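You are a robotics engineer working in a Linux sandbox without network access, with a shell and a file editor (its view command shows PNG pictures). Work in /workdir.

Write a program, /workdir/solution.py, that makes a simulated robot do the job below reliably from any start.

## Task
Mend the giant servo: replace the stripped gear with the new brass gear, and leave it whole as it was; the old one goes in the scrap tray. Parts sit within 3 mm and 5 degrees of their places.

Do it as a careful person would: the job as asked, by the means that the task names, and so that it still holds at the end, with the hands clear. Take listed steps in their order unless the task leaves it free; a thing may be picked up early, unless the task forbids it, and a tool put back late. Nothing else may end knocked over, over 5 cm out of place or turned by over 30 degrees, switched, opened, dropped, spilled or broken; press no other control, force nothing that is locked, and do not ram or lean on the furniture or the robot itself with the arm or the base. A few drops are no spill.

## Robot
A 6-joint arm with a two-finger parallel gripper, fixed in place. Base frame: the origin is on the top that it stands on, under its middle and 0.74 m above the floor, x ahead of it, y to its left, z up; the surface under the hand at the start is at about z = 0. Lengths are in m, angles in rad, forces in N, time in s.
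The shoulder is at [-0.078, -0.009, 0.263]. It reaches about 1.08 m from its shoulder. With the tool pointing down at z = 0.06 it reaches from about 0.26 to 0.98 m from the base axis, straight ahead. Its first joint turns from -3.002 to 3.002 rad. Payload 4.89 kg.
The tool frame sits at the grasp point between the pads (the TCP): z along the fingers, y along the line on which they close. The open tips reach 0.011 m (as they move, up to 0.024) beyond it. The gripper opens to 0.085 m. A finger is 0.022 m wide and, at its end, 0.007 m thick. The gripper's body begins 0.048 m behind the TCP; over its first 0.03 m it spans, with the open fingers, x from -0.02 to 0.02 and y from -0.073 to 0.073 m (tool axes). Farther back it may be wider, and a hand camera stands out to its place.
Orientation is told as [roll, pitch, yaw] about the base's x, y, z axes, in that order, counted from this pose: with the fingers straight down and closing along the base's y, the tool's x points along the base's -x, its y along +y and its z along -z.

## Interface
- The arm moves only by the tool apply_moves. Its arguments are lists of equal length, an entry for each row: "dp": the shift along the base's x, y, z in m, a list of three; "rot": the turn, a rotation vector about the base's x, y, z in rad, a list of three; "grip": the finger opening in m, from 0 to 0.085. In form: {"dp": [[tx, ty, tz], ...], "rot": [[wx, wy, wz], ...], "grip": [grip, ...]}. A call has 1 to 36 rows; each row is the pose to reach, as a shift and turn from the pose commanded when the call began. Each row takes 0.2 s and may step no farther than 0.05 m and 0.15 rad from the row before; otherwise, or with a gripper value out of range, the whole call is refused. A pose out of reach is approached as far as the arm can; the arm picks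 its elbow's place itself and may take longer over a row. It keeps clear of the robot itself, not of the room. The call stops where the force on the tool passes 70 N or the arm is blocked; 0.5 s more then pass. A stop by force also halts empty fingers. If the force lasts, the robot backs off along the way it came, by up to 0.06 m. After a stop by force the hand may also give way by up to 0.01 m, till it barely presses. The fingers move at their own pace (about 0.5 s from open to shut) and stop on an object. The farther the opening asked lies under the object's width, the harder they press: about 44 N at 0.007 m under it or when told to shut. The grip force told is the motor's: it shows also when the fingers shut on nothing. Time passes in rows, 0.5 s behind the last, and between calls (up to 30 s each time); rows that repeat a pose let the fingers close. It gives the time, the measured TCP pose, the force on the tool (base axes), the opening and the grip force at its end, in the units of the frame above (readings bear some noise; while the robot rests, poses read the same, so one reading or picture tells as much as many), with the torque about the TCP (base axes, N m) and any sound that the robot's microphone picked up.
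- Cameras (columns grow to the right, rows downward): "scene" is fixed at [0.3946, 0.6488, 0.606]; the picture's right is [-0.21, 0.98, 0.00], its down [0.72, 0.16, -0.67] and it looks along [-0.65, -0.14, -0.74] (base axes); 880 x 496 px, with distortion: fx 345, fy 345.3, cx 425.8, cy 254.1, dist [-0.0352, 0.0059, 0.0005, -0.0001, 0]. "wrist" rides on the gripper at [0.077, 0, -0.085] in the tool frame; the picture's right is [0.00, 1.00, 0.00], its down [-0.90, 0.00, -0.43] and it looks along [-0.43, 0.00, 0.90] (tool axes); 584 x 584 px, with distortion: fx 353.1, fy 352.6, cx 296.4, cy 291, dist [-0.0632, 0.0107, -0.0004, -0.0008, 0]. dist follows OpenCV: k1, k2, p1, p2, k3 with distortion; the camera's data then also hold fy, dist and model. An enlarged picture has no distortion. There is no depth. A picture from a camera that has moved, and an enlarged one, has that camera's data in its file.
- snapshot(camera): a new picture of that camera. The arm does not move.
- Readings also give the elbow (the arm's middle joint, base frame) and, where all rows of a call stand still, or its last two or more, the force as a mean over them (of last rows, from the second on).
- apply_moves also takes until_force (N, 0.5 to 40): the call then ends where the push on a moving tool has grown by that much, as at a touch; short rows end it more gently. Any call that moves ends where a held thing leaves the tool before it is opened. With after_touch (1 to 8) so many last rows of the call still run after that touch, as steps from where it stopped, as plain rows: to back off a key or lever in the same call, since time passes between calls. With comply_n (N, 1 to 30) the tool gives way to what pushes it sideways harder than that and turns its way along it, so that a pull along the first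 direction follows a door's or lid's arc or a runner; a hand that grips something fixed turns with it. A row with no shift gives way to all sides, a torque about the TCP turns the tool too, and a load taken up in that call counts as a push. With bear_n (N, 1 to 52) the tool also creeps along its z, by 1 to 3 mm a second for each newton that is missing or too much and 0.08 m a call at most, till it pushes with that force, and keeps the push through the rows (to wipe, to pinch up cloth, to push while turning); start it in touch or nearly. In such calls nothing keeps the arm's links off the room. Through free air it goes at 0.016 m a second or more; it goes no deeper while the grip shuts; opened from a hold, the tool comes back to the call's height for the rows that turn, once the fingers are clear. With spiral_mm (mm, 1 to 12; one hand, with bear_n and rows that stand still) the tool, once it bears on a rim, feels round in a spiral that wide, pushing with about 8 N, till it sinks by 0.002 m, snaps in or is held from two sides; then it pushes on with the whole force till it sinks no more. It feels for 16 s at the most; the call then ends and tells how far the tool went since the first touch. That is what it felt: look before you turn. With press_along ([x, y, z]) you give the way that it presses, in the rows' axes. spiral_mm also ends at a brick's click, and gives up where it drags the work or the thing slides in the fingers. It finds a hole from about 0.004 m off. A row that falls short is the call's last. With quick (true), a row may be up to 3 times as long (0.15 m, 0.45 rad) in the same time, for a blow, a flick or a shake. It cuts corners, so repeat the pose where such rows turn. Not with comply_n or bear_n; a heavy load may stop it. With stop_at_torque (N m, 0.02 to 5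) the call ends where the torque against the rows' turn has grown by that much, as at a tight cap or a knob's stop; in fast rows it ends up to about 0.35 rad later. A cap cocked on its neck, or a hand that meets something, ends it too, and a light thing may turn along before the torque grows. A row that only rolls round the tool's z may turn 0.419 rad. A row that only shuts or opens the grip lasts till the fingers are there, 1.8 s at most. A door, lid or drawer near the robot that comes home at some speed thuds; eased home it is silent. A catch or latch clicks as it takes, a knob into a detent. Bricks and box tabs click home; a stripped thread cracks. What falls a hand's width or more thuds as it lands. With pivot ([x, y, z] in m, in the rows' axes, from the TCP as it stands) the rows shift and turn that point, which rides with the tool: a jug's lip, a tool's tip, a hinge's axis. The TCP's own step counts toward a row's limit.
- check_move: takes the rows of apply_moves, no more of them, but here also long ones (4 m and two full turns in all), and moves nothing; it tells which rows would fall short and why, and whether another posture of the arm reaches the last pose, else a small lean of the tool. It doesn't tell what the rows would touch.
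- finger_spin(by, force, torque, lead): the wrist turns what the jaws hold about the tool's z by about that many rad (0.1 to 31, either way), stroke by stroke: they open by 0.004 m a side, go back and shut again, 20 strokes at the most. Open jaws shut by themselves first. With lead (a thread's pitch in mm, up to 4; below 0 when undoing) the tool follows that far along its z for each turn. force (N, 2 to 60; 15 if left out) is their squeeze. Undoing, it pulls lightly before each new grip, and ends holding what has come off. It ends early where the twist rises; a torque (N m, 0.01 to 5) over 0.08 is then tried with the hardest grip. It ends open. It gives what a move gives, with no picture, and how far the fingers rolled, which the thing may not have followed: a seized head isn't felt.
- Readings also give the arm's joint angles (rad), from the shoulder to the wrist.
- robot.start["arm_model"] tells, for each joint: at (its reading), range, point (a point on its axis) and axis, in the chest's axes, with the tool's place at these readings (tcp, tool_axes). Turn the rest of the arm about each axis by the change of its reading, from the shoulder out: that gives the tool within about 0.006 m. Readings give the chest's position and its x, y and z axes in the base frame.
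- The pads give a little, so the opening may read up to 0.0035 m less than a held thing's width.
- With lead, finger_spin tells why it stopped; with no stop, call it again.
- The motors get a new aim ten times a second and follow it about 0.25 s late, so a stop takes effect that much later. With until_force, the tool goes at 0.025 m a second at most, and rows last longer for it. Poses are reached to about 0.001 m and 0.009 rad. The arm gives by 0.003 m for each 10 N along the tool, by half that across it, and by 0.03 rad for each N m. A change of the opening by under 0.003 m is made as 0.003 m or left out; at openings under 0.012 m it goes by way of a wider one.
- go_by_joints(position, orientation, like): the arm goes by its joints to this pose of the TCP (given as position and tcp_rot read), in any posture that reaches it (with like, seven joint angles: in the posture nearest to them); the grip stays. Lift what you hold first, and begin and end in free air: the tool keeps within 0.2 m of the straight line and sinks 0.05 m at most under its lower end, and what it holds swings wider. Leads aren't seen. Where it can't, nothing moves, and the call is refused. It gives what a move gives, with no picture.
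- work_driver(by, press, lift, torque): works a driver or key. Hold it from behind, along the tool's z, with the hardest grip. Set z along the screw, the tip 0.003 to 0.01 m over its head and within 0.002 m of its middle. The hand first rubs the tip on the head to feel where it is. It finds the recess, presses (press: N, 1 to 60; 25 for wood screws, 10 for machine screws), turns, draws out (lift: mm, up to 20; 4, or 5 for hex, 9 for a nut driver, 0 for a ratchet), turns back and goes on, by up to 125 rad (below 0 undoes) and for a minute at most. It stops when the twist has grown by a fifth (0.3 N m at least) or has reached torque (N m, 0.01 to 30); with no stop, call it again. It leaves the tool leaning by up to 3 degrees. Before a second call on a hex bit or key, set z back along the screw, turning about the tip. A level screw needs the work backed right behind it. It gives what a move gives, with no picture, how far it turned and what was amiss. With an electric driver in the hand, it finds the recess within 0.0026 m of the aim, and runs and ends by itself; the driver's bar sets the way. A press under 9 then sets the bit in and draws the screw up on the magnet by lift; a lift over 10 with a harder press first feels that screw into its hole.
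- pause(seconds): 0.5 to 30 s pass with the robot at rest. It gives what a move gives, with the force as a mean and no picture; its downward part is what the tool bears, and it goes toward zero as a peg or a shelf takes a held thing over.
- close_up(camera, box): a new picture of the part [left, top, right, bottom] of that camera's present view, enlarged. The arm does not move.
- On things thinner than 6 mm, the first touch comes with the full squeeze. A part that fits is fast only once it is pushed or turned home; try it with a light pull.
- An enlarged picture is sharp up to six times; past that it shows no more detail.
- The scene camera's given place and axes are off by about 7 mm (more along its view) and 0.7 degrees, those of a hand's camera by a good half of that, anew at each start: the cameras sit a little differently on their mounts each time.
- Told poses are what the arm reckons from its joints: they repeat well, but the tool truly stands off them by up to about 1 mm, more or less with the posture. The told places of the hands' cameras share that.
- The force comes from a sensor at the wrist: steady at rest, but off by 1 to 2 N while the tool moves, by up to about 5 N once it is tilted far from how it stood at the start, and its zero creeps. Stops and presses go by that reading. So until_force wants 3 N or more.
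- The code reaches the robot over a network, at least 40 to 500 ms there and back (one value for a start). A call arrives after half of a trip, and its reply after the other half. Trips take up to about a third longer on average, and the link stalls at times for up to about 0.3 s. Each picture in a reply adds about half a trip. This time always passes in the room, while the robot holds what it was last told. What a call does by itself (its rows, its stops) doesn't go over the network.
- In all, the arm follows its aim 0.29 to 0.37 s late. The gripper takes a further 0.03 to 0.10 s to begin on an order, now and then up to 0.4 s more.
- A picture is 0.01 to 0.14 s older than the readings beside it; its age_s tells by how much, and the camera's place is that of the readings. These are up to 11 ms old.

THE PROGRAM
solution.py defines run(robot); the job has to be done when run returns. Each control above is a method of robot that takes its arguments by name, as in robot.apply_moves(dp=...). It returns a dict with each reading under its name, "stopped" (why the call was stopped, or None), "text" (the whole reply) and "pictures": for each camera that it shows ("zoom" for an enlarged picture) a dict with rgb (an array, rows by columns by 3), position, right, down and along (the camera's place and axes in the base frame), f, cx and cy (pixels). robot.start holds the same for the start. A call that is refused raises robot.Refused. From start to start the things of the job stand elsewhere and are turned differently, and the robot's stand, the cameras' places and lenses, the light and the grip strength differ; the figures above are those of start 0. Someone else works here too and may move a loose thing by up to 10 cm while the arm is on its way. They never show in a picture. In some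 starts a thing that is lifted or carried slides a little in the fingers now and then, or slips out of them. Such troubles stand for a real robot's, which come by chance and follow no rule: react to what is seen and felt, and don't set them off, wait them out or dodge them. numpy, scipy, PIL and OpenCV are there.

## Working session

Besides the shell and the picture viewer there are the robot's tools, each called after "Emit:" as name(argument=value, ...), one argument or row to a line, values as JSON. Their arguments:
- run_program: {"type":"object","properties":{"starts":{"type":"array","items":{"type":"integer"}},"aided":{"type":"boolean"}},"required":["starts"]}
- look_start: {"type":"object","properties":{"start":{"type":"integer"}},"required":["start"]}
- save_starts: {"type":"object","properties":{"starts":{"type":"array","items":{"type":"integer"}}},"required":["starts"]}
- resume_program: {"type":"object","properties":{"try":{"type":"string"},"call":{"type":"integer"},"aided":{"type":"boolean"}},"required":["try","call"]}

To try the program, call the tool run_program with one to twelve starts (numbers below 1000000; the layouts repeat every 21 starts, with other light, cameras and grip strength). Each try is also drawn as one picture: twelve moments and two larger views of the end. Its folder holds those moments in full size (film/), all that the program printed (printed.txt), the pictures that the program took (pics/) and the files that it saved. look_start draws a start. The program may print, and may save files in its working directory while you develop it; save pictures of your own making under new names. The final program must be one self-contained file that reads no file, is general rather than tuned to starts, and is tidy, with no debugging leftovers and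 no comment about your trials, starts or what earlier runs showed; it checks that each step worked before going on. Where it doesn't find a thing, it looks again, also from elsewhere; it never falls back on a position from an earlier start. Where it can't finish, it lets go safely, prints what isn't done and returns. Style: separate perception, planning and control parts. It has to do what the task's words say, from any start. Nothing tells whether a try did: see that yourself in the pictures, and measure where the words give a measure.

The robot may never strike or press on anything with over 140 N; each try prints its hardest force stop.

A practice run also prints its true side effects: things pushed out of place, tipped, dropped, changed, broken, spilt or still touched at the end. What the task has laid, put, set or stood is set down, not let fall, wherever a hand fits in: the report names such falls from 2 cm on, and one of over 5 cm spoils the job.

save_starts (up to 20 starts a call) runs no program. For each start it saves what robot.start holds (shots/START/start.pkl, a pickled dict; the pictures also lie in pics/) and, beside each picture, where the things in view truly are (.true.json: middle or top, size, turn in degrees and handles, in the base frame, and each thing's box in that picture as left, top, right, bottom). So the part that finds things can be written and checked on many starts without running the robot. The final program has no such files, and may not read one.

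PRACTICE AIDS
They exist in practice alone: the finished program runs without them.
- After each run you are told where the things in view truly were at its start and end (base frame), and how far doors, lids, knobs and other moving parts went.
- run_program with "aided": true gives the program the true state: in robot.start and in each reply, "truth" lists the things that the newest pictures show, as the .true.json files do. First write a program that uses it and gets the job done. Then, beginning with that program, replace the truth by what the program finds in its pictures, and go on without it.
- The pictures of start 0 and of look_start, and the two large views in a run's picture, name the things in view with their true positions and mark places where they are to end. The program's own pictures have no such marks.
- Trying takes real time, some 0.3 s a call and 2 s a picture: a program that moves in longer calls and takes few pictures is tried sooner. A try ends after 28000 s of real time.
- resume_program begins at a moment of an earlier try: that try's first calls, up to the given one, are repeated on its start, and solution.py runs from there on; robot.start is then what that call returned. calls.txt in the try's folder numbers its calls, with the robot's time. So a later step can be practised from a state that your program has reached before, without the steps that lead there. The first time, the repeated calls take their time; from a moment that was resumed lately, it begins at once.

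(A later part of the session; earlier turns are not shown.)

```bash
cd /workdir/dev; cat src/4_* src/5_*
```

```text
# ======================================================================= Perception

class View:
    """An undistorted picture and the pose of the camera that took it."""

    def __init__(self, picture):
        self.f, self.centre = picture["f"], np.array([picture["cx"], picture["cy"]])
        rgb = np.ascontiguousarray(picture["rgb"])
        if picture.get("dist") is not None:
            lens = np.array([[self.f, 0, self.centre[0]], [0, picture.get("fy", self.f), self.centre[1]], [0, 0, 1]])
            ideal = lens.copy()
            ideal[1, 1] = self.f
            rgb = cv2.undistort(rgb, lens, np.array(picture["dist"], float), None, ideal)
        self.rgb = rgb.astype(np.float32)
        self.size = np.array(rgb.shape[1::-1])
        axes = np.array([picture["right"], picture["down"], picture["along"]]).T
        self.pose = Pose(picture["position"], Rotation.from_matrix(axes).as_matrix())
        self.tool = None
        self.covers = []
        self._gradients, self._fields = {}, {}

    def project(self, points, pose=None):
        local = (pose or self.pose).inverse()(points)
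        return local[..., :2] / np.maximum(local[..., 2:], 1e-3) * self.f + self.centre

    def rays(self, pixels):
        flat = (np.asarray(pixels, float) - self.centre) / self.f
        return np.concatenate([flat, np.ones_like(flat[..., :1])], -1) @ self.pose.R.T

    def at_height(self, pixels, z):
        rays = self.rays(pixels)
        return self.pose.p + rays * (z - self.pose.p[2]) / np.minimum(rays[..., 2:], -1e-3)

    def scale(self, point):
        """Pixels to the metre at a point."""
        return self.f / max(self.pose.inverse()(point)[2], 1e-3)

    def contains(self, pixels, margin=0):
        return ((pixels >= margin) & (pixels <= self.size - 1 - margin)).all(-1)

    def gradients(self, blur):
        """Each colour's gradients, scaled to the height of the step that makes them, and its local level."""
        if blur not in self._gradients:
            smooth = cv2.GaussianBlur(self.rgb, (0, 0), float(np.hypot(blur, 0.6)))
            gain = float(np.hypot(blur, 1.0) * 2.5 / 8)
            self._gradients[blur] = (cv2.Sobel(smooth, cv2.CV_32F, 1, 0) * gain,
                                     cv2.Sobel(smooth, cv2.CV_32F, 0, 1) * gain, smooth + 40)
        return self._gradients[blur]

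    def directions(self, blur, grain=False):
        """Edge direction as a doubled angle, with a length near 1 on a clear edge, at every blur-th pixel.

        With grain, fine edges are pooled over the blur rather than smoothed away by it.
        """
        if (blur, grain) not in self._fields:
            gx, gy, level = self.gradients(1 if grain else blur)
            gx, gy = gx / level, gy / level
            tensor = np.dstack([(a * b).mean(2) for a, b in ((gx, gx), (gy, gy), (gx, gy))])
            xx, yy, xy = np.moveaxis(cv2.GaussianBlur(tensor, (0, 0), blur) if grain else tensor, 2, 0)
            norm = xx + yy + (0.02 if grain else 0.04) ** 2 + 0.15 * cv2.GaussianBlur(xx + yy, (0, 0), 2.5 * blur)
            self._fields[blur, grain] = (np.dstack([xx - yy, 2 * xy]) / norm[..., None])[::blur, ::blur].copy()
        return self._fields[blur, grain]


def sample(image, pixels):
    pixels = np.asarray(pixels, np.float32)
    return cv2.remap(image, pixels[..., 0], pixels[..., 1], cv2.INTER_LINEAR)


def outline(view, shape, pose, covers=()):
    """The edge points of a placed shape that show in a view, with their pixels and normals there."""
    points, tangents = shape.edges(pose.inverse()(view.pose.p))
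    world = pose(points)
    pixels = view.project(world)
    along = view.project(pose(points + tangents * 1e-4)) - pixels
    shows = view.contains(pixels, 4) & (np.linalg.norm(along, axis=1) > 0.25e-4 * view.scale(pose.p))
    for cover, where in [*view.covers, *covers]:
        back = where.inverse()
        shows &= ~cover.hides(back(world), back(view.pose.p), skin=-0.4 * MM)
    return points[shows], pixels[shows], unit(along[shows])[:, ::-1] * (1, -1)


def find_edges(view, pixels, normals, reach, blur):
    """For each pixel, the offset along its normal to the likeliest edge, and how clear that is (0 to 1)."""
    offsets = np.arange(-np.ceil(reach) - 1, np.ceil(reach) + 1.1, 0.5)
    spots = pixels[:, None] + offsets[:, None] * normals[:, None]
    gx, gy, level = (sample(image, spots) for image in view.gradients(blur))
    gx, gy = gx / level.mean(1, keepdims=True), gy / level.mean(1, keepdims=True)
    nx, ny = normals[:, 0, None, None], normals[:, 1, None, None]
    across = np.sqrt(((gx * nx + gy * ny) ** 2).mean(2))
    aligned = across ** 2 / ((gx ** 2 + gy ** 2).mean(2) + 1e-9)
    left, middle, right = across[:, :-2], across[:, 1:-1], across[:, 2:]
    clear = ((middle >= left) & (middle > right)) * aligned[:, 1:-1] ** 3 * middle ** 2 / (middle ** 2 + 0.04 ** 2)
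    best = np.argmax(clear * middle ** 0.3 * np.exp(-(offsets[1:-1] / reach) ** 2), 1)
    pick = np.arange(len(pixels)), best
    bend = np.minimum(left[pick] - 2 * middle[pick] + right[pick], -1e-9)
    return offsets[1:-1][best] + np.clip(0.25 * (left[pick] - right[pick]) / bend, -0.25, 0.25), clear[pick]


def adjust(scene, spread, reaches, blur=1.2):
    """Fits parameters to the pictures' edges.

    scene(x) lists (view, camera pose, shape, pose, covers) for the parameters x, spread is how far each
    of them is expected to be from 0, and reaches is how far to look for an edge in each round, in pixels.
    Returns the parameters and, for each item of the scene, the share of its edges that were met.
    """
    spread = np.asarray(spread, float)
    x = np.zeros(len(spread))
    for reach in reaches:
        found = []
        for view, camera, shape, pose, covers in scene(x * spread):
            view.pose = camera
            points, pixels, normals = outline(view, shape, pose, covers)
            offset, clear = find_edges(view, pixels, normals, reach, blur) if len(points) else np.zeros((2, 0))
            found.append((points, pixels + offset[:, None] * normals, normals, clear))

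        def misses(x):
            return [((view.project(pose(points), camera) - goals) * normals).sum(1)
                    for (view, camera, _, pose, _), (points, goals, normals, _) in zip(scene(x * spread), found)]

        clear = np.concatenate([item[3] for item in found])
        start = np.concatenate(misses(x))
        slope = np.array([np.concatenate(misses(x + 1e-3 * e)) - start for e in np.eye(len(x))]).T * 1e3
        step = np.zeros(len(x))
        for _ in range(6):
            weight = clear / (1 + ((start + slope @ step) / max(0.4 * reach, 1.0)) ** 2) ** 2
            step = -np.linalg.solve(slope.T * weight @ slope + np.eye(len(x)), slope.T @ (weight * start) + x)
        x = x + step
    met = []
    for (_, camera, shape, pose, _), (*_, clear), miss in zip(scene(x * spread), found, misses(x)):
        expected = max(len(miss), 0.3 * len(shape.edges(pose.inverse()(camera.p))[0]), 20)
        met.append(float(np.sum(clear * np.exp(-(miss / 1.6) ** 4)) / expected))
    return x * spread, met


def shift_scores(view, shape, pose, radius, blur, covers=(), grain=False):
    """How well a placed shape lies on the picture for each shift within a radius.

    Radius and blur are lengths at the shape. With grain, the scores of different attitudes can be compared.
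    Returns the scores, with no shift in the middle, and the pixels from one to the next.
    """
    scale = view.scale(pose.p)
    stride = max(1, round(blur * scale))
    reach = int(radius * scale / stride) + 1
    _, pixels, normals = outline(view, shape, pose, covers)
    if len(pixels) < 20:
        return np.zeros((1, 1), np.float32), stride
    cells = np.rint(pixels / stride).astype(int)
    low, high = cells.min(0), cells.max(0)
    stencil = np.zeros((*(high - low + 1)[::-1], 2), np.float32)
    np.add.at(stencil, tuple((cells - low).T[::-1]),
              np.c_[normals[:, 0] ** 2 - normals[:, 1] ** 2, 2 * normals[:, 0] * normals[:, 1]])
    field = cv2.copyMakeBorder(view.directions(stride, grain), *[reach + 1] * 4, cv2.BORDER_CONSTANT)
    window = field[low[1] + 1:high[1] + 2 * reach + 2, low[0] + 1:high[0] + 2 * reach + 2]
    weight = np.linalg.norm(cv2.GaussianBlur(np.pad(stencil, [(4, 4), (4, 4), (0, 0)]), (0, 0), 2)) if grain else 0
    return cv2.matchTemplate(window, stencil, cv2.TM_CCORR) / (weight or len(pixels)), stride
def match(view, shape, guesses, radius, blur, covers=()):
    """Slides each guess sideways to where it fits best; (score, pose) pairs, the best first."""
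    matches = []
    for pose in guesses:
        scores, stride = shift_scores(view, shape, pose, radius, blur, covers)
        _, score, _, cell = cv2.minMaxLoc(scores)
        shift = (np.array(cell) - len(scores) // 2) * stride
        anchor = pose(shape.points.mean(0))
        matches.append((score, pose.shifted(view.at_height(view.project(anchor) + shift, anchor[2]) - anchor)))
    return sorted(matches, key=lambda item: -item[0])


def refine(views, shape, pose, spread, reach, covers=(), axes=np.eye(3)):
    """Fits a pose to the edges within reach. spread is for shifts along and turns about the given axes."""
    def moved(x):
        return Pose(pose.p + axes @ x[:3], turn(axes @ x[3:]) @ pose.R)

    pixels = reach * views[0].scale(pose.p)
    x, met = adjust(lambda x: [(view, view.pose, shape, moved(x), covers) for view in views], spread,
                    [max(2.0, pixels * share) for share in (1, 0.8, 0.6, 0.45, 0.3, 0.2, 0.2)])
    return float(np.mean(met)), moved(x)


def spun(pose, span, step):
    """The pose turned about its axis in steps over a span."""
    count = int(np.ceil(span / step))
    return [pose @ Pose(R=turn_z(angle)) for angle in (np.arange(count) - count // 2) * span / count]


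def find_part(view, part, guess, radius, spread, covers=(), axes=np.eye(3)):
    """The share of its edges met and the pose of a part within a radius of a guess, turned most like the guess."""
    blur, guesses = 0.012 * part.radius, spun(guess, part.period, 3 * DEG)
    results = []
    for _, pose in match(view, part.plain, guesses, radius, 2 * blur, covers if radius < 0.015 else ())[:3]:
        if part.plain is not part.shape:
            pose = refine([view], part.plain, pose, spread, 1 * MM, covers, axes)[1]
            pose = match(view, part.shape, spun(pose, 2 * np.pi, part.period + 1e-9), 0.4 * MM, blur, covers)[0][1]
        results.append(refine([view], part.shape, pose, spread, 6 * blur, covers, axes))
    met, pose = max(results, key=lambda item: item[0])
    return met, part.turned_like(pose, guess)


def find_standing(view, part, guess, radius, bench):
    """The share of its edges met and the pose of a part that stands within a radius of a guess."""
    met, pose = find_part(view, part, guess, radius, (0.003, 0.003, 0.002, 0.005, 0.005, 0.1), bench.bodies(but=part))
    return met * (right_colour(view, part, pose) and bench.admits(part, pose)), pose


def find_held(view, load):
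    """The share of its edges met and the pose in the tool frame of a part that may have slid in the fingers."""
    spread, results = (0.003, 0.0005, 0.003, 0.02, 0.1, 0.1), []
    centre = Pose(load.hold.centre(load.held))
    for pitch in np.array([0, 10, -10, 20, -20, 32, -32]) * DEG:
        guess = view.tool @ centre @ Pose(R=turn((0, pitch, 0))) @ centre.inverse() @ load.held
        results.append(find_part(view, load.part, guess, 0.007, spread, axes=view.tool.R))
        if results[-1][0] > 0.5:
            break
    met, pose = max(results, key=lambda item: item[0])
    ray = unit(pose.p - view.pose.p)
    depth_doubt = np.clip((view.tool(load.held.p) - pose.p) @ ray, -0.6 * MM, 0.6 * MM)
    return met, view.tool.inverse() @ pose.shifted(ray * depth_doubt)


def attitudes(part):
    """Rotations spread over all the ways in which a part may lie."""
    step = 15 if part.round else 20
    for tilt in np.arange(0, 181, step) * DEG:
        for heading in np.linspace(0, 2 * np.pi, max(1, round(360 * np.sin(tilt) / step)), endpoint=False):
            for spin in np.arange(0, 1 if part.round else 180, step) * DEG:
                yield turn_z(heading) @ turn((0, tilt, 0)) @ turn_z(spin)


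class Lattice:
    """Points round a centre at which the middle of a part may lie, and where they show in several views."""

    def __init__(self, views, part, centre, radius, rise, blur):
        self.views, self.part, self.centre, self.blur = views, part, centre, blur
        self.radius = 1.2 * radius + 0.5 * rise
        across, up = (np.arange(-half, half + 1e-9, max(1.5 * blur, radius / 30)) for half in (radius, rise))
        self.points = centre + np.stack(np.meshgrid(across, across, up), -1).reshape(len(across), -1, 3)
        self.shifts = [(view.project(self.points) - view.project(centre)).astype(np.float32) for view in views]

    def best(self, R):
        """The evidence of all the views for the part in an attitude, and its pose, at the best of the points."""
        pose, total = Pose(self.centre - R[:, 2] * self.part.height / 2, R), 0
        for view, shifts in zip(self.views, self.shifts):
            scores, stride = shift_scores(view, self.part.fallen, pose, self.radius, self.blur, grain=True)
            total = total + sample(scores, shifts / stride + len(scores) // 2)
        return float(total.max()), pose.shifted(self.points.reshape(-1, 3)[total.argmax()] - self.centre)


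def home_in(views, part, pose):
    """Turns a rough pose of a fallen part by ever smaller steps to where the evidence is strongest."""
    blur, axes = 0.045 * part.radius, np.eye(3)[:2 if part.round else 3]
    for step in np.array([8, 8, 4, 2]) * DEG:
        lattice = Lattice(views, part, part.middle(pose), 6 * blur, 6 * blur, blur)
        turns = [np.zeros(3), *(step * axes), *(-step * axes)]
        pose = max((lattice.best(pose.R @ turn(vector)) for vector in turns), key=lambda item: item[0])[1]
    return pose


def fit_fallen(views, part, pose, bench):
    """The share of its edges met in several views and the pose of a part that lies very near a pose."""
    reach, middle, covers = 0.045 * part.radius, Pose((0, 0, part.height / 2)), bench.bodies(but=part)
    spins = spun(pose @ middle, *((part.period, part.period / 4) if part.round else (2 * np.pi, np.pi)))
    if len(views) > 1 and not part.round:
        spins += [spin @ Pose(R=turn((np.pi, 0, 0))) for spin in spins]
    fits = [refine(views, part.fallen, spin @ middle.inverse(), (0.001,) * 3 + (0.05,) * 3, 1.5 * reach, covers)
            for spin in spins]
    pose = max(fits, key=lambda item: item[0])[1]
    met = [refine([view], part.fallen, pose, (0.0003,) * 3 + (0.005,) * 3, reach, covers)[0] for view in views]
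    return np.mean(met) * (any(right_colour(view, part, pose) for view in views) and bench.admits(part, pose)), pose


def find_lying(view, part, guess, radius, bench):
    """The share of its edges met and the pose of a part that lies as guessed, but for a shift within a radius."""
    lattices = [Lattice([view], part, part.middle(guess), span, 0.0, 0.045 * part.radius) for span in (0.003, radius)]
    return max((fit_fallen([view], part, lattice.best(guess.R)[1], bench) for lattice in lattices),
               key=lambda fit: fit[0])


def find_fallen(views, part, floor, radius, bench):
    """The share of its edges met and the pose of a part that lies any way up within a radius of a pose."""
    lattice = Lattice(views, part, floor.p + UP * (0.006 + 0.45 * part.radius), radius, 0.005 + 0.5 * part.radius,
                      (0.045 if part.round else 0.08) * part.radius)
    starts = []
    for _, pose in sorted(map(lattice.best, attitudes(part)), key=lambda item: -item[0]):
        if len(starts) < 10 and all(pose.R[:, 2] @ other.R[:, 2] < np.cos(25 * DEG) or np.linalg.norm(
                part.middle(pose) - part.middle(other)) > part.radius / 2 for other in starts):
            starts.append(pose)
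    poses = [home_in(views, part, pose) for pose in starts] + [find_standing(views[-1], part, floor, radius, bench)[1]]
    return max((fit_fallen(views, part, pose, bench) for pose in poses),
               key=lambda fit: fit[0] * np.sqrt(sum(len(outline(view, part.fallen, fit[1])[0]) for view in views)))


def colour_mask(rgb, colour):
    r, g, b = np.moveaxis(cv2.GaussianBlur(rgb, (0, 0), 0.8) + 8, -1, 0)
    if colour == "teal":
        return (g > 1.35 * r) & (b > 1.15 * r) & (g > 0.9 * b) & (b > 0.7 * g) & (g > 35)
    if colour == "red":
        return (r > 1.33 * g) & (r > 1.33 * b) & (g < 1.3 * b) & (r > 40)
    return (g > 1.35 * b) & (r > 1.35 * b) & (r > 0.95 * g) & (r < 1.6 * g) & (g > 40)


def blobs(mask, smallest):
    """(area, middle) of the mask's blobs in pixels, the largest first."""
    _, _, stats, middles = cv2.connectedComponentsWithStats(mask.astype(np.uint8))
    found = [(area, middle) for area, middle in zip(stats[1:, cv2.CC_STAT_AREA], middles[1:]) if area >= smallest]
    return sorted(found, key=lambda item: -item[0])


def without_specks(mask, smallest):
    _, labels, stats, _ = cv2.connectedComponentsWithStats(mask.astype(np.uint8))
    return (mask > 0) & (stats[:, cv2.CC_STAT_AREA] >= smallest)[labels]


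def silhouette(view, bodies, margin=0):
    """The pixels that the bodies cover."""
    mask = np.zeros(view.size[::-1], np.uint8)
    for shape, pose in bodies:
        for skin in shape.skins(1.0):
            corners = np.clip(view.project(pose(skin)), -1e4, 1e4)
            cv2.fillConvexPoly(mask, cv2.convexHull(np.rint(corners).astype(np.int32)), 1)
    return cv2.dilate(mask, disc(margin)) > 0


def disc(radius):
    return cv2.getStructuringElement(cv2.MORPH_ELLIPSE, (2 * int(radius) + 1,) * 2)


def colour_spots(view, colour, z, smallest, largest):
    """Where patches of a colour lie, if at a height z, whose area is within bounds there."""
    spots = [(area, view.at_height(middle, z)) for area, middle in blobs(colour_mask(view.rgb, colour), 12)]
    return [spot for area, spot in spots if smallest < area / view.scale(spot) ** 2 < largest]


def right_colour(view, part, pose):
    """Whether the cover is teal and, of the two like gears, the brass one alone is deep yellow somewhere."""
    if part in (HORN, OUTPUT_GEAR):
        return True
    inside = silhouette(view, [(part.shape, pose)])
    if part is COVER:
        return colour_mask(view.rgb, part.colour)[inside].sum() > 0.15 * inside.sum()
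    r, g, b = (view.gradients(1)[2] - 32)[inside].T
    return ((b < 0.68 * np.minimum(r, g)).sum() > 0.05 * len(b)) == (part is NEW_GEAR)


def find_servo(view, spot):
    """The share of its edges met and the rough pose of a whole servo whose cover shows toward a spot."""
    guesses = [Pose(view.at_height(view.project(spot), z + 0.07) - 0.07 * UP, turn_z(yaw * DEG))
               for z in (-0.09, -0.06, -0.03, 0.0, 0.03) for yaw in range(0, 360, 9)]
    pose = match(view, WHOLE_SERVO, guesses, 0.035, 1.8 * MM)[0][1]
    return refine([view], WHOLE_SERVO, pose, (0.02, 0.02, 0.02, 1e-4, 1e-4, 0.1), 5 * MM)


def calibrate(views, servo, mount):
    """Finds the camera's true pose on the tool, the error of the tool's tilt and the servo's pose, all at once."""
    spread = np.array([0.004, 0.004, 0.007, 0.008, 0.008, 0.008, 0.002, 0.002, 0.01, 0.01, 0.02, 0.03])

    def unpack(x):
        return mount.nudged(x[:6]), turn((x[6], x[7], 0)), Pose(servo.p + x[8:11], turn_z(x[11]) @ servo.R)

    def scene(x):
        camera, lean, pose = unpack(x)
        return [(view, view.tool.leaned(lean) @ camera, WHOLE_SERVO, pose, ()) for view in views]

    marks, seen = WHOLE_SERVO.points[::25], []
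    for view in views:
        guesses = [servo.shifted(unit(view.pose.p - servo.p) * depth) for depth in (-0.012, 0, 0.012)]
        pose = match(view, WHOLE_SERVO, guesses, 0.025, 1.0 * MM)[0][1]
        pose = refine([view], WHOLE_SERVO, pose, (0.01, 0.01, 0.01, 0.01, 0.01, 0.05), 3 * MM)[1]
        seen.append(view.project(pose(marks)))

    def misses(x):
        return np.concatenate([x] + [(view.project(pose(marks), camera) - pixels).ravel() for
                                     (view, camera, _, pose, _), pixels in zip(scene(x * spread), seen)])

    rough = least_squares(misses, np.zeros(len(spread)), loss="soft_l1").x * spread
    x, met = adjust(lambda x: scene(rough + x), spread, (6, 4, 3, 2, 2, 2))
    return (*unpack(rough + x), np.mean(met))


def find_tray(view, table, covers=()):
    """How well the red tray fits (0 to 1) and its pose; the pose is None where nothing like it shows."""
    red = colour_mask(view.rgb, "red")
    shows = ~silhouette(view, [*view.covers, *covers])
    results = []
    for spot in colour_spots(view, "red", table + 0.012, 0.002, 0.016):
        guesses = [Pose((*spot[:2], table), turn_z(yaw * DEG)) for yaw in range(0, 180, 5)]
        for _, pose in match(view, TRAY, guesses, 0.04, 2 * MM, covers)[:6]:
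            pose = refine([view], TRAY, pose, (0.01, 0.01, 1e-4, 1e-4, 1e-4, 0.1), 4 * MM, covers)[1]
            inside = silhouette(view, [(TRAY, pose)]) & shows
            around = silhouette(view, [(TRAY, pose)], 0.02 * view.scale(spot)) & shows
            whole = max((inside | around & red).sum(), 0.005 * view.scale(spot) ** 2)
            results.append(((inside & red).sum() / whole, pose))
    return max(results, key=lambda item: item[0], default=(0.0, None))


class TableMap:
    """What is bare table around the servo, and how high the unknown things on it may be."""
    CELL, HALF = 0.002, 200
    STEEPEST, LOWEST, TALLEST = 2.5, 0.012, 0.28

    def __init__(self, servo):
        self.origin = servo.p - (self.CELL * self.HALF, self.CELL * self.HALF, 0)
        steps = np.arange(2 * self.HALF + 1) * self.CELL
        self.points = self.origin + np.stack(np.meshgrid(steps, steps, [0.0]), -1)[:, :, 0]
        self.bare = np.zeros(self.points.shape[:2], bool)
        self.explained = np.zeros_like(self.bare)
        self.depth = self.room = None

    def update(self, view, known):
        """Reads a wide view. Bare table is smooth, of one tint, and all of one piece with the known bodies."""
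        pixels = view.project(self.points)

        def read(mask):
            return sample(mask.astype(np.uint8), pixels) > 0

        gx, gy, level = view.gradients(1)
        rough = sample(np.sqrt(((gx ** 2 + gy ** 2) / level ** 2).mean(2)), pixels)
        colour = sample(np.log(level - 20), pixels)
        steep = unit(view.pose.p - self.points)[..., 2] > 0.6
        seen = view.contains(pixels, 3) & steep & ~read(silhouette(view, view.covers, 8))
        explained = seen & read(silhouette(view, known, 3 + 0.003 * view.f / (view.pose.p - self.origin)[2]))
        open_table = seen & ~explained
        usual = open_table & self.bare
        if usual.sum() < 1000:
            usual = open_table & (np.linalg.norm(self.points - self.points[self.HALF, self.HALF], axis=-1) < 0.13)
        if usual.sum() < 200:
            return
        colour -= np.median(colour[usual], 0)
        shade = colour.mean(2)
        tint = np.linalg.norm(colour - shade[..., None], axis=2)
        smooth = rough < max(0.065, 4 * np.median(rough[usual]))
        bare = ~without_specks(~(open_table & smooth & (tint < 0.09) & (shade > -0.9) & (shade < 0.6)), 30)
        bare = np.where(seen, cv2.morphologyEx(bare.astype(np.uint8), cv2.MORPH_OPEN, disc(2)) > 0, self.bare)
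        self.explained = np.where(seen, explained, self.explained)
        _, labels = cv2.connectedComponents((bare | self.explained).astype(np.uint8))
        self.bare = bare & (labels == np.bincount(labels[bare], minlength=1).argmax())
        unknown = cv2.morphologyEx((~self.bare & ~self.explained).astype(np.uint8), cv2.MORPH_OPEN, disc(2))
        unknown = without_specks(unknown, 40).astype(np.uint8)
        self.depth = self._distance(unknown) - self._distance(1 - unknown)
        self.room = self._distance(cv2.morphologyEx(self.bare.astype(np.uint8), cv2.MORPH_CLOSE, disc(2)))

    def _distance(self, mask):
        return cv2.distanceTransform(mask, cv2.DIST_L2, 5) * self.CELL

    def cells(self, points):
        index = np.clip(np.rint((points[..., :2] - self.origin[:2]) / self.CELL).astype(int), 0, 2 * self.HALF)
        return index[..., 1], index[..., 0]

    def shows_something(self, point):
        return self.depth[self.cells(point)] > -0.005

    def things(self, radius):
        """The middles of the unknown things, and of the bumps on large ones, that may be a part of a radius."""
        small = cv2.morphologyEx((self.depth > 0).astype(np.uint8), cv2.MORPH_TOPHAT, disc(2.3 * radius / self.CELL))
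        found = blobs(cv2.morphologyEx(small, cv2.MORPH_OPEN, disc(3)), 1)
        return [self.origin + (*middle * self.CELL, 0) for area, middle in found
                if 0.25 < area * self.CELL ** 2 / (np.pi * radius ** 2) < 5]

    def clearance(self, points):
        """How far the points stay from the unknown things, taken as heaps with steep sides."""
        depth, z = self.depth[self.cells(points)], points[:, 2] - self.origin[2]
        slope = (z - self.LOWEST - self.STEEPEST * depth) / np.hypot(1, self.STEEPEST)
        return np.max([-depth, slope, z - self.TALLEST], 0).min()


class Bench:
    """What is known of the table: the servo, the tray, where each part lies, and a map of the rest."""

    def __init__(self, servo):
        self.servo, self.table, self.tray = servo, servo.p[2], None
        self.seats = {part: servo @ part.seat for part in (HORN, COVER, OUTPUT_GEAR, OLD_GEAR, NEW_GEAR)}
        self.places = {part: seat for part, seat in self.seats.items() if part is not NEW_GEAR}
        self.map = TableMap(servo)

    def bodies(self, but=None):
        fixed = [(CASE, self.servo)] + ([(TRAY, self.tray)] if self.tray else [])
        return fixed + [(part.shape, pose) for part, pose in self.places.items() if part is not but]

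    def room(self, points, but=None):
        """How far the points stay from all but the table and the given part."""
        return min(self.map.clearance(points) + 0.003,
                   *(shape.distance(pose.inverse()(points)).min() for shape, pose in self.bodies(but)))

    def admits(self, part, pose):
        """Whether a part can lie so: borne by something, sunk in nothing and not just where a like part is."""
        skin = pose(part.fallen.surface)
        gap = min(skin[:, 2].min() - self.table,
                  *(shape.distance(place.inverse()(skin)).min() for shape, place in self.bodies(but=part)))
        others = [self.servo(IDLER)] + [other.middle(place) for other, place in self.places.items()
                                        if other.round and other is not part]
        alone = not part.round or np.linalg.norm(others - part.middle(pose), axis=1).min() > 0.007
        return alone and -0.004 < gap < 0.006

    def seated(self, part, within=0.002):
        if part not in self.places:
            return False
        error = self.seats[part].inverse() @ self.places[part]
        return np.linalg.norm(error.p) < within and error.tilt < 4 * DEG

    def in_place(self, part):
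        """Whether a part is seated and, unless teeth set its turn, turned as it was."""
        return self.seated(part) and (
            not part.push or abs(wrap(self.places[part].yaw - self.seats[part].yaw, part.period)) < 4 * DEG)

    def on_servo(self, part):
        return part.middle(self.places[part])[2] > self.table + 0.045

    def in_tray(self, part):
        if part not in self.places or self.tray is None:
            return False
        return (np.abs(self.tray.inverse()(part.middle(self.places[part]))) < (0.048, 0.033, 0.022)).all()
```

```bash
cd /workdir/dev; cat src/6_* src/7_*
```

```text
# ======================================================================= Planning

DOWN = np.diag([-1.0, 1.0, -1.0])
CARRY_HEIGHT = 0.135      # of the TCP over the table; a held part then clears the servo
SURVEY_HEIGHT = 0.33
PITCHES = (-38 * DEG, 53 * DEG)      # beyond these the camera or the wrist would come near the table
BITES = np.array([(0, 4), (4, 3), (-4, 3), (7, 3), (-7, 3), (8.5, 2), (-8.5, 2)]) * MM      # across and into the pads


class Trouble(Exception):
    """A step did not work out."""


class NoWay(Trouble):
    """No pose of the tool is both free and in reach."""


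class NoGrip(NoWay):
    """A part is hemmed in."""


class Stuck(Trouble):
    """A step did not work out, and trying it again would not help."""


def tool_axes(yaw, pitch=0.0):
    """The tool's axes with the fingers down, pitched about the line on which they close."""
    return turn_z(yaw) @ turn((0, pitch, 0)) @ DOWN


def tool_yaw(tool):
    return Pose(R=tool.R @ DOWN).yaw


def tool_lean(tool):
    """The rotation vector that leans the tool from straight down."""
    return turn_vector(tool.R @ tool_axes(tool_yaw(tool)).T)


def way_out(tool):
    """The steepest way up along which open fingers stay to both sides of what is between them."""
    return unit(UP - tool.R[:, 1] * tool.R[2, 1])


class Kinematics:
    """The arm's joints, in the posture that it starts in."""
    MARGIN = 0.2

    def __init__(self, start):
        model = start["arm_model"]
        chest = Pose(start["chest position"], np.array(start["chest axes"]).T)
        limits = np.array(model["range"])
        moving = limits[:, 1] > limits[:, 0]
        self.low, self.high = (limits[moving] + (self.MARGIN, -self.MARGIN)).T
        self.at = np.array(model["at"])[moving]
        self.points, self.axes = chest(model["point"])[moving], unit(np.array(model["axis"])[moving] @ chest.R.T)
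        self.home = chest @ Pose(model["tcp"], Rotation.from_matrix(np.array(model["tool_axes"]).T).as_matrix())

    def _forward(self, angles):
        frame, points, axes = Pose(), [], []
        for point, axis, R in zip(self.points, self.axes, turn(self.axes * (angles - self.at)[:, None])):
            points.append(frame(point))
            axes.append(frame.R @ axis)
            frame = frame @ Pose(point - R @ point, R)
        return frame @ self.home, np.array(points), np.array(axes)

    def outward(self, point):
        return unit((point - self.points[0]) * (1, 1, 0))

    def solve(self, goal):
        """The joint angles that put the tool at a goal, or None if it is out of reach."""
        a, b = self.outward(self.home.p), self.outward(goal.p)
        swing = np.arctan2(np.cross(a, b)[2], a @ b)
        angles = self.at.copy()
        angles[0] += swing * self.axes[0, 2]
        angles[-1] += wrap(tool_yaw(goal) - tool_yaw(self.home) - swing) * self.axes[-1, 2]
        for _ in range(20):
            tool, points, axes = self._forward(angles)
            error = np.r_[goal.p - tool.p, 0.3 * turn_vector(goal.R @ tool.R.T)]
            if np.linalg.norm(error) < 1e-4:
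                angles[[0, -1]] = wrap(angles[[0, -1]])
                return angles if ((angles >= self.low) & (angles <= self.high)).all() else None
            jacobian = np.c_[np.cross(axes, tool.p - points), 0.3 * axes].T
            step = np.linalg.solve(jacobian.T @ jacobian + 1e-5 * np.eye(len(angles)), jacobian.T @ error)
            angles += step / max(1.0, np.abs(step).max() / 0.5)
            angles[1:-1] = np.clip(angles[1:-1], self.low[1:-1], self.high[1:-1])
        return None

    def reaches(self, *goals):
        return all(self.solve(goal) is not None for goal in goals)

    def wrist_joints(self, tool):
        """Where the last three joints are, and the forearm's end; None if the pose is out of reach."""
        angles = self.solve(tool)
        if angles is None:
            return None
        points = self._forward(angles)[1]
        return np.vstack([points[-3:], 0.75 * points[-3] + 0.25 * points[-4]])

    def way(self, start, goal, step, swing):
        """Poses along the straight line to a goal, turning the way round that the wrist can."""
        spin = wrap(tool_yaw(goal) - tool_yaw(start))
        ends = (self.solve(start), self.solve(goal)) if abs(spin) > 0.2 else (None,)
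        if all(end is not None for end in ends):
            by_joints = (ends[1] - ends[0])[[0, -1]] @ self.axes[[0, -1], 2]
            spin = by_joints + wrap(spin - by_joints)
        yaw, lean, more = tool_yaw(start), tool_lean(start), tool_lean(goal) - tool_lean(start)
        count = int(max(np.linalg.norm(goal.p - start.p) / step, (abs(spin) + np.linalg.norm(more)) / swing)) + 1
        return [Pose(start.p + share * (goal.p - start.p), turn(lean + share * more) @ tool_axes(yaw + share * spin))
                for share in np.arange(1, count + 1) / count]

    def leanings(self, point):
        """Turns that lean the tool ever farther away from the base, which gains reach."""
        return [turn(np.cross(self.outward(point), UP) * angle * DEG) for angle in range(0, 41, 5)]

    def view(self, point, height, axes):
        """A reachable pose at a height over a point, with the fingers pointing at it and nearly the given axes."""
        for lean in self.leanings(point):
            R = lean @ axes
            tool = Pose(point + R[:, 2] * height / R[2, 2], R)
            if self.reaches(tool):
                return tool
        return None


class Planner:
    """Chooses poses of the tool. can_go tells whether the arm would pass through poses clear of its own body."""

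    def __init__(self, kinematics, can_go, bench, heading):
        self.kinematics, self.can_go, self.bench, self.heading = kinematics, can_go, bench, heading
        self.failed_grips, self.times_laid_tilted = [], 0

    def clearance(self, tool, gap, load=None, but=None, slack=0.0):
        """How far the hand and its load stay from all but the table and the given part; slack is for the map."""
        hand = hand_shape(round(gap, 3))
        points = [hand.surface, WRIST.surface] + ([load.held(load.part.shape.surface)] if load else [])
        points = tool(np.vstack(points))
        gaps = [self.bench.map.clearance(points) + slack]
        low = points[points[:, 2] < self.bench.table + 0.11]
        for shape, pose in self.bench.bodies(but) if len(low) else ():
            gaps.append(shape.distance(pose.inverse()(low)).min())
            if gaps[-1] < 0.008:
                gaps.append(hand.distance((tool.inverse() @ pose)(shape.surface)).min())
        joints = self.kinematics.wrist_joints(tool) if np.linalg.norm(tool_lean(tool)) > 22 * DEG else None
        if joints is not None:
            gaps += [self.bench.map.clearance(joints) - 0.05, joints[:, 2].min() - self.bench.table - 0.1]
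        return min(gaps)

    def carrying(self, tool):
        return Pose((*tool.p[:2], max(tool.p[2], self.bench.table + CARRY_HEIGHT)), tool.R)

    def reaches(self, tool):
        return self.kinematics.reaches(tool, self.carrying(tool)) and self.can_go(self.carrying(tool), tool)

    def route(self, start, goal, gap, load):
        """The poses over a start and over a goal between which the hand passes clear of everything."""
        enough = max(0.0, min(0.01, self.clearance(start, gap, load), self.clearance(goal, gap, load)) - 0.002)
        routes = []
        for height in np.arange(CARRY_HEIGHT, SURVEY_HEIGHT + 0.01, 0.04):
            ends = [pose.raised(max(0.0, self.bench.table + height - pose.p[2])) for pose in (start, goal)]
            if routes and not self.kinematics.reaches(*ends):
                break
            way = self.kinematics.way(*ends, step=0.03, swing=0.3)
            room = min((self.clearance(tool, gap, load) for tool in way[:-1]), default=1.0)
            if room > enough:
                return ends
            routes.append((room, ends))
        return max(routes, key=lambda item: item[0])[1]

    def view(self, point, height, gap, load=None, turned=0.0):
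        """A free pose from which the camera sees a point of the table: over it, or else leaning toward the servo."""
        point = np.array([*point[:2], self.bench.table])
        hinge = np.cross(UP, unit(self.bench.servo.p - point))
        for lean, higher, offset in product((0, 20, 35), (0, 0.05, 0.1, 0.2, -0.06), (0, 0.5, -0.5, 1, -1, 1.5, -1.5)):
            axes = turn(hinge * lean * DEG) @ tool_axes(self.heading + turned + offset)
            tool = self.kinematics.view(point, height + higher, axes)
            if tool is not None and self.clearance(tool, gap, load) > 0.01 and self.can_go(tool):
                return tool
        raise NoWay("there is no free pose to look from")

    @staticmethod
    def grip(part, place, yaw, pitch=0.0):
        """The tool's pose for holding an upright part; the more it is pitched, the nearer to the pads' low corner."""
        R, hold, slope = tool_axes(yaw, pitch), part.hold, max(abs(np.sin(pitch)), 1e-6)
        to_corner = np.clip((hold.height - part.tips - 0.0015) / slope, 0.003, FINGER_WIDTH / 2)
        to_tips = (hold.height - part.tips - to_corner * slope) / np.cos(pitch)
        on_pad = ((to_corner - FINGER_WIDTH / 2) * np.sign(R[2, 0]), 0, tip_reach(hold.width) - to_tips)
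        return Pose(hold.centre(place) - R @ on_pad, R)

    def square(self, part, place):
        """The yaw at which to hold a part so that it goes back as it was with the hand's usual heading."""
        return self.heading + (0.0 if part.any_turn else wrap(place.yaw - self.bench.seats[part].yaw))

    def plain_grips(self, part, place):
        """(cost, tool pose, hold) of the grips on an upright part."""
        for offset in np.arange(-180, 180, 10 if part.round else 180) * DEG:
            for pitch in np.arange(-35, 50, 7) * DEG:
                cost = 0.002 * abs(offset) + 0.012 * (offset != 0 and not part.any_turn)
                tool = self.grip(part, place, self.square(part, place) + offset, pitch)
                yield cost + 0.03 * abs(pitch) + 0.008 * (pitch != 0), tool, part.hold
                if pitch == 0:
                    for aside in (-0.005, 0.005):
                        yield cost + 0.003, tool @ Pose((aside, 0, 0)), part.hold

    @staticmethod
    def closing_lines(part, hold, place):
        """The directions in which the fingers can close on a fallen part."""
        level = turn_z(np.arctan2(*place.R[1::-1, 2]))[:, 1]
        lines = turn(np.outer(np.arange(24) * 15 * DEG, place.R[:, 2])) @ level
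        lines = lines if part.round else np.outer((1, -1), place.R[:, hold.across])
        return lines[np.abs(lines[:, 2]) < 0.6]

    def bite(self, part, place, hold, R):
        """The tool's pose with the given axes that gets most of a hold between the pads, and how far off centre."""
        skin = place(part.shape.surface)
        floor = min(self.bench.table, skin[:, 2].min())
        for aside, depth in BITES:
            tool = Pose(hold.centre(place) - R @ (aside, 0, tip_reach(hold.width) - depth), R)
            over_table = tool(hand_shape(hold.width).surface)[:, 2].min() - floor
            if over_table > 0.0006 and hand_shape(hold.width + 0.004).distance(tool.inverse()(skin)).min() > 0.0006:
                return tool, abs(aside)
        return None, None

    def rescue_grips(self, part, place):
        """(cost, tool pose, hold) of the grips on a fallen part; those that can right it farthest cost least."""
        for hold in part.rescues:
            for line in self.closing_lines(part, hold, place):
                down = unit(line * line[2] - UP)
                for pitch in np.linspace(*PITCHES, 14):
                    axes = np.c_[np.cross(line, down), line, down] @ turn((0, pitch, 0))
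                    tool, aside = self.bite(part, place, hold, axes)
                    for tilt, release in self.releases(Load(part, hold, tool.inverse() @ place))[:1] if tool else ():
                        yield (0.03 * tilt + 0.008 * (pitch ** 2 + release ** 2) + aside + 0.1 * hold.width
                               + 0.02 * abs(line[2]) + 0.001 * abs(wrap(tool_yaw(tool) - self.heading))), tool, hold

    def cheapest(self, part, options):
        """Of (cost, tool pose, hold) options, the best that the arm reaches and that has room, or None."""
        best, best_cost = None, np.inf
        for cost, tool, hold in sorted(options, key=lambda item: item[0]):
            if cost >= best_cost:
                break
            room = self.clearance(tool, hold.opening, but=part, slack=0.003)
            cost += 3 * max(0.0, 0.006 - room) + 0.02 * sum(tool.near(other) for other in self.failed_grips)
            if room > 0 and cost < best_cost and self.reaches(tool):
                best, best_cost = (tool, hold), cost
        return best

    def choose_grip(self, part):
        """The tool's pose and the hold for the plainest grip that gets at a part."""
        place = self.bench.places[part]
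        if self.bench.seated(part):
            return self.grip(part, place, self.square(part, place)), part.hold
        best = (place.stands and self.cheapest(part, self.plain_grips(part, place))
                or self.cheapest(part, self.rescue_grips(part, place)))
        if best is None:
            raise NoGrip(f"there is no way to grip the {part.name}")
        return best

    def shifts_into_room(self, part):
        """The level shifts along which a part would slide free of everything, those that gain most room first."""
        skin, found = self.bench.places[part](part.shape.surface), []
        skin = skin[skin[:, 2] > skin[:, 2].min() + 0.002]
        for heading, length in product(np.arange(24) * 15 * DEG, (0.03, 0.06)):
            shift = turn_z(heading)[:, 0] * length
            rooms = [self.bench.room(skin + shift * share, but=part) for share in np.linspace(0, 1, 7)]
            if min(rooms) > min(rooms[0], 0.0) - 0.0005 and rooms[-1] > rooms[0] + 0.004:
                found.append((min(rooms[-1], 0.04) - 0.1 * length, shift))
        return [shift for _, shift in sorted(found, key=lambda item: -item[0])]

    def choose_nudge(self, part):
        """The tool's pose from which the shut fingertips push a hemmed-in part into the open, and their shift."""
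        place, fingers = self.bench.places[part], hand_shape(0.0).surface
        skin, middle = place(part.shape.surface), part.middle(place)
        heights = [z for z in skin[:, 2].min() + np.array([0.002, 0.0105]) if z < skin[:, 2].max() - 0.004]
        for shift, z, quarter in product(self.shifts_into_room(part), heights, range(4)):
            tips = middle - unit(shift) * (((middle - skin) @ unit(shift)).max() + FINGER_WIDTH / 2 + 0.003)
            for lean in self.kinematics.leanings(middle)[::2]:
                R = lean @ tool_axes(np.arctan2(shift[1], shift[0]) + quarter * np.pi / 2)
                tool = Pose((*(tips - R[:, 2] * tip_reach(0.0))[:2], z - (fingers @ R.T)[:, 2].min()), R)
                way = [tool.shifted(shift * share) for share in np.linspace(0, 1, 5)]
                if (all(self.clearance(pose, 0.0, but=None if pose is way[0] else part, slack=0.003) > 0.0005
                        for pose in way) and self.reaches(way[0]) and self.reaches(way[-1])):
                    return tool, shift
        raise NoWay(f"the {part.name} lies where the fingers cannot get at it")

    @staticmethod
    def laying(load, point, R):
        """The tool's pose, with the given axes, that lays its load on a point of a level top."""
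        place = Pose(R=R) @ load.held
        return Pose(point - (*load.part.middle(place)[:2], place(load.part.shape.surface)[:, 2].min()), R)

    def releases(self, load):
        """(tilt of the load, pitch of the tool) at which it can be let go on a level top, the most upright first."""
        axis, found = DOWN @ load.held.R[:, 2], []
        for tilt in np.array(load.part.rests) * DEG:
            for pitch in sorted({*wrap(np.array([tilt, -tilt]) - np.arctan2(axis[0], axis[2]))}, key=abs):
                if PITCHES[0] <= pitch <= PITCHES[1]:
                    tool = self.laying(load, np.zeros(3), tool_axes(0, pitch))
                    if tool(hand_shape(load.hold.width).surface)[:, 2].min() > 0.0003:
                        found.append((tilt, pitch))
        return found

    def fits(self, load, spot, tool):
        """Whether a part can be laid at a spot with the tool's pose and be taken from there again."""
        part, place = load.part, Pose(spot, (tool @ load.held).upright().R)
        again = self.grip(part, place, self.heading if load.rescued else self.square(part, place))
        return (self.bench.map.room[self.bench.map.cells(spot)] > part.radius + 0.012
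                and self.clearance(tool, load.hold.opening, load) > 0.008
                and self.clearance(again, load.hold.opening) > 0.008
                and self.kinematics.reaches(again.shifted(0.02 * self.kinematics.outward(spot)))
                and self.reaches(tool))

    def choose_spot(self, load):
        """A roomy spot of bare table near the servo, and the tool's pose that lays the load there.

        A part that will still lie tilted is laid in a new direction each time, which offers new grips.
        """
        part, table_map = load.part, self.bench.map
        spots, room = table_map.points[::5, ::5].reshape(-1, 3), table_map.room[::5, ::5].ravel()
        for shape, pose in self.bench.bodies():
            room = np.minimum(room, shape.distance(pose.inverse()(spots + UP * 0.004)))
        away = np.linalg.norm(spots - self.bench.servo.p, axis=1)
        cost = away + 3 * np.maximum(0.0, part.radius + (0.07 if load.rescued else 0.04) - room) + 0.3 * (
            (spots - self.bench.servo.p) @ self.kinematics.outward(self.bench.servo.p))
        usable = np.flatnonzero((room > part.radius + 0.012) & (away < 0.26))
        spots = spots[usable[np.argsort(cost[usable])][:200:4 if load.rescued else 1]]
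        for tilt, pitch in self.releases(load) + [(np.pi, 0.0)]:
            stays_tilted = tilt > 45 * DEG
            yaw = self.heading + stays_tilted * self.times_laid_tilted * 100 * DEG
            for offset, spot in product((0, 0.8, -0.8, 1.6, -1.6, 2.4, -2.4), spots):
                tool = self.laying(load, spot, tool_axes(yaw + offset, pitch))
                if self.fits(load, spot, tool):
                    self.times_laid_tilted += stays_tilted
                    return spot, tool
        raise NoWay(f"there is no free spot for the {part.name}")

    def level_pitch(self, load):
        """The tool's pitch at which its load stands as nearly upright as it can."""
        return next((pitch for _, pitch in self.releases(load)), 0.0)

    def into_tray(self, load):
        """The tool's pose that sets its load on the tray's floor, leaning no more than the reach demands."""
        tray, pitch = self.bench.tray, self.level_pitch(load)
        spots = sorted(((x, y, 0.004) for x in (0, -0.014, 0.014, -0.027, 0.027) for y in (0, -0.012, 0.012)),
                       key=lambda spot: np.hypot(*spot[:2]))
        for lean in self.kinematics.leanings(tray.p):
            for spot in tray(spots):
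                for offset in (0, 0.5, -0.5, 1.0, -1.0, 1.6, -1.6):
                    tool = self.laying(load, spot, lean @ tool_axes(self.heading + offset, pitch))
                    if not self.kinematics.reaches(tool, self.carrying(tool)):
                        break
                    if self.clearance(tool.raised(0.004), load.hold.opening, load) > 0.003 and self.reaches(tool):
                        return tool
        raise NoWay("there is no way into the tray")

    def into_seat(self, load):
        """The tool's pose that puts its load in its seat, or None if it is held too far askew for that."""
        part, seat = load.part, self.bench.seats[load.part]
        yaw = (Pose(R=tool_axes(self.heading)) @ load.held).yaw
        tool = Pose(seat.p, turn_z(yaw + wrap(seat.yaw - yaw, part.period))) @ load.held.inverse()
        askew = abs(wrap(tool_yaw(tool) - self.heading)) > 6 * DEG + part.period % np.pi / 2
        leans = np.linalg.norm(tool_lean(tool)) > 6 * DEG
        return None if load.rescued or askew or leans or not self.kinematics.reaches(tool) else tool
# ======================================================================= Control

class Astray(Trouble):
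    """The arm ended away from where it was sent."""


class Dropped(Trouble):
    """The held part has left the fingers."""

    def __init__(self, part, pose):
        super().__init__(f"the {part.name} slipped out of the fingers")
        self.part, self.pose = part, pose


class Arm:
    """Moves the tool to poses in the base frame and keeps track of what it holds."""
    GIVE = 0.0006      # the most that the arm gives, in m for each N

    def __init__(self, robot):
        self.robot, self.reading = robot, robot.start
        self.kinematics = Kinematics(robot.start)
        self.lean = np.eye(3)
        self.opening = min(self.gap, WIDEST)
        self.load = None
        self.sounds = ""
        self._aim = self.told

    @property
    def told(self):
        return Pose(self.reading["position"], Rotation.from_euler("xyz", self.reading["tcp_rot"]).as_matrix() @ DOWN)

    @property
    def pose(self):
        """The measured pose, with the error of the tool's tilt taken out."""
        return self.told.leaned(self.lean)

    @property
    def aim(self):
        return self._aim.leaned(self.lean)

    @property
    def gap(self):
        return self.reading["finger_gap"]

    @property
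    def force(self):
        return np.array(self.reading["force"])

    def _way(self, goals, step, swing):
        poses = [self._aim]
        for goal in goals:
            goal = goal.leaned(self.lean.T)
            if np.linalg.norm(goal.p - poses[-1].p) + np.linalg.norm(goal.R - poses[-1].R) > 1e-5:
                poses += self.kinematics.way(poses[-1], goal, step, swing)
        return poses

    def _rows(self, poses):
        """The poses as shifts and turns from the present aim; the turns carry on past half a turn."""
        turns = [np.zeros(3)]
        for pose in poses:
            short = turn_vector(pose.R @ self._aim.R.T)
            turns.append(min(short, short - 2 * np.pi * unit(short), key=lambda way: np.linalg.norm(way - turns[-1])))
        return {"dp": [(pose.p - self._aim.p).tolist() for pose in poses], "rot": np.array(turns[1:]).tolist(),
                "grip": [self.opening] * len(poses)}

    def can_go(self, *goals):
        """Asks the robot whether it would get through the goals; only it knows where its own body is."""
        return "would fall short" not in self.robot.check_move(**self._rows(self._way(goals, 0.1, 0.5)))["text"]

    def _send(self, poses, **options):
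        start = self._aim
        self.reading = self.robot.apply_moves(**self._rows(poses), **options)
        self._aim = poses[-1]
        self.sounds += "".join(line for line in self.reading["text"].splitlines() if line.startswith("heard"))
        stop, told = self.reading["stopped"] or "", self.told
        touched = "as was asked" in stop
        if touched:
            along = unit(poses[-1].p - start.p)
            nearest = min(poses, key=lambda pose: np.linalg.norm(pose.p - told.p))
            self._aim = Pose(start.p + along * ((told.p - start.p) @ along), nearest.R)
        astray = not told.near(self._aim, 0.015 + self.GIVE * np.linalg.norm(self.force), 0.06)
        if astray or (stop and not touched) or "spiral_mm" in options:
            self._aim = told
        self._check_load()
        if (astray or stop) and not touched and "spiral_mm" not in options:
            raise Astray(f"the arm did not get there ({stop or 'out of reach'})")
        return touched

    def _check_load(self):
        load = self.load
        if load and (self.gap < load.hold.width - 0.004 or "left the tool" in (self.reading["stopped"] or "")):
            self.load = None
            raise Dropped(load.part, self.pose @ load.held)

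    def move(self, *goals, step=0.04, touch=None, rest=0):
        """Goes through the goals in straight lines, or until a touch of so many N; tells if there was one.

        It rests at the end for so many rows. From two on, the aim is trued by where the arm then stands.
        """
        poses = self._way(goals, step, 0.13)
        poses = poses[1:] + poses[-1:] * rest
        options = {"until_force": touch} if touch else {}
        touched = any(self._send(poses[first:first + 22], **options) for first in range(0, len(poses), 22))
        if rest > 1 and not touched:
            self._aim = self._aim.shifted((self.told.p - self._aim.p) / 2)
        return touched

    def lower(self, goal, touch, beyond=0.003, up=UP):
        """Sinks gently to a little under a goal; tells how far over it there was a touch, or None."""
        far = (self.aim.p - goal.p) @ up > 0.012
        touched = far and self.move(goal.shifted(0.006 * up), step=0.005, touch=touch + 2)
        touched = touched or self.move(goal.shifted(-beyond * up), step=0.002, touch=touch)
        return (self.pose.p - goal.p) @ up if touched else None

    def feel_for_hole(self):
        self._send([self._aim] * 10, bear_n=6, spiral_mm=3)

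    def ease_off(self, free):
        """Comes up until the tool bears no more than the force that it read when it was free."""
        for _ in range(4):
            excess = (self.force - free)[2]
            if excess < 3:
                break
            self.move(self.aim.raised(self.GIVE / 2 * excess), step=0.002, rest=1)

    def press(self, force, free):
        """Presses down with a force on what the tool touches, and eases off again."""
        self.move(self.aim.raised(-0.004 - self.GIVE * force), step=0.002, touch=force)
        self.ease_off(free)

        self.opening = float(np.clip(opening, 0, WIDEST))
        self._send([self._aim])

    def release(self, opening):
        self.load = None
        self.set_grip(opening)

    def wait(self, seconds):
        self.reading = self.robot.pause(seconds=seconds)
        self._check_load()


class Eye:
    """The hand camera."""

    def __init__(self, robot, arm):
        self.robot, self.arm = robot, arm
        self.lens = View(robot.start["pictures"]["wrist"])
        self.mount = arm.told.inverse() @ self.lens.pose

    def place(self, view):
        """Gives a view its pose from the tool's, and the hand as what covers it."""
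        view.tool = self.arm.pose
        view.pose = view.tool @ self.mount
        view.covers = [(hand_shape(round(self.arm.gap, 4)), view.tool)]
        return view

    def wide(self):
        view = self.place(View(self.robot.snapshot(camera="wrist")["pictures"]["wrist"]))
        if self.arm.load:
            view.covers.append((self.arm.load.part.shape, view.tool @ self.arm.load.held))
        return view

    def close(self, point, radius):
        """An enlarged view of what lies within a radius of a point."""
        camera = self.arm.pose @ self.mount
        half = np.clip(self.lens.f * radius / max(camera.inverse()(point)[2], 0.05), 49, self.lens.size.min() / 2 - 1)
        middle = np.clip(self.lens.project(point, camera), half, self.lens.size - 1 - half)
        box = [int(side) for side in (*(middle - half), *(middle + half))]
        return self.place(View(self.robot.close_up(camera="wrist", box=box)["pictures"]["zoom"]))
```

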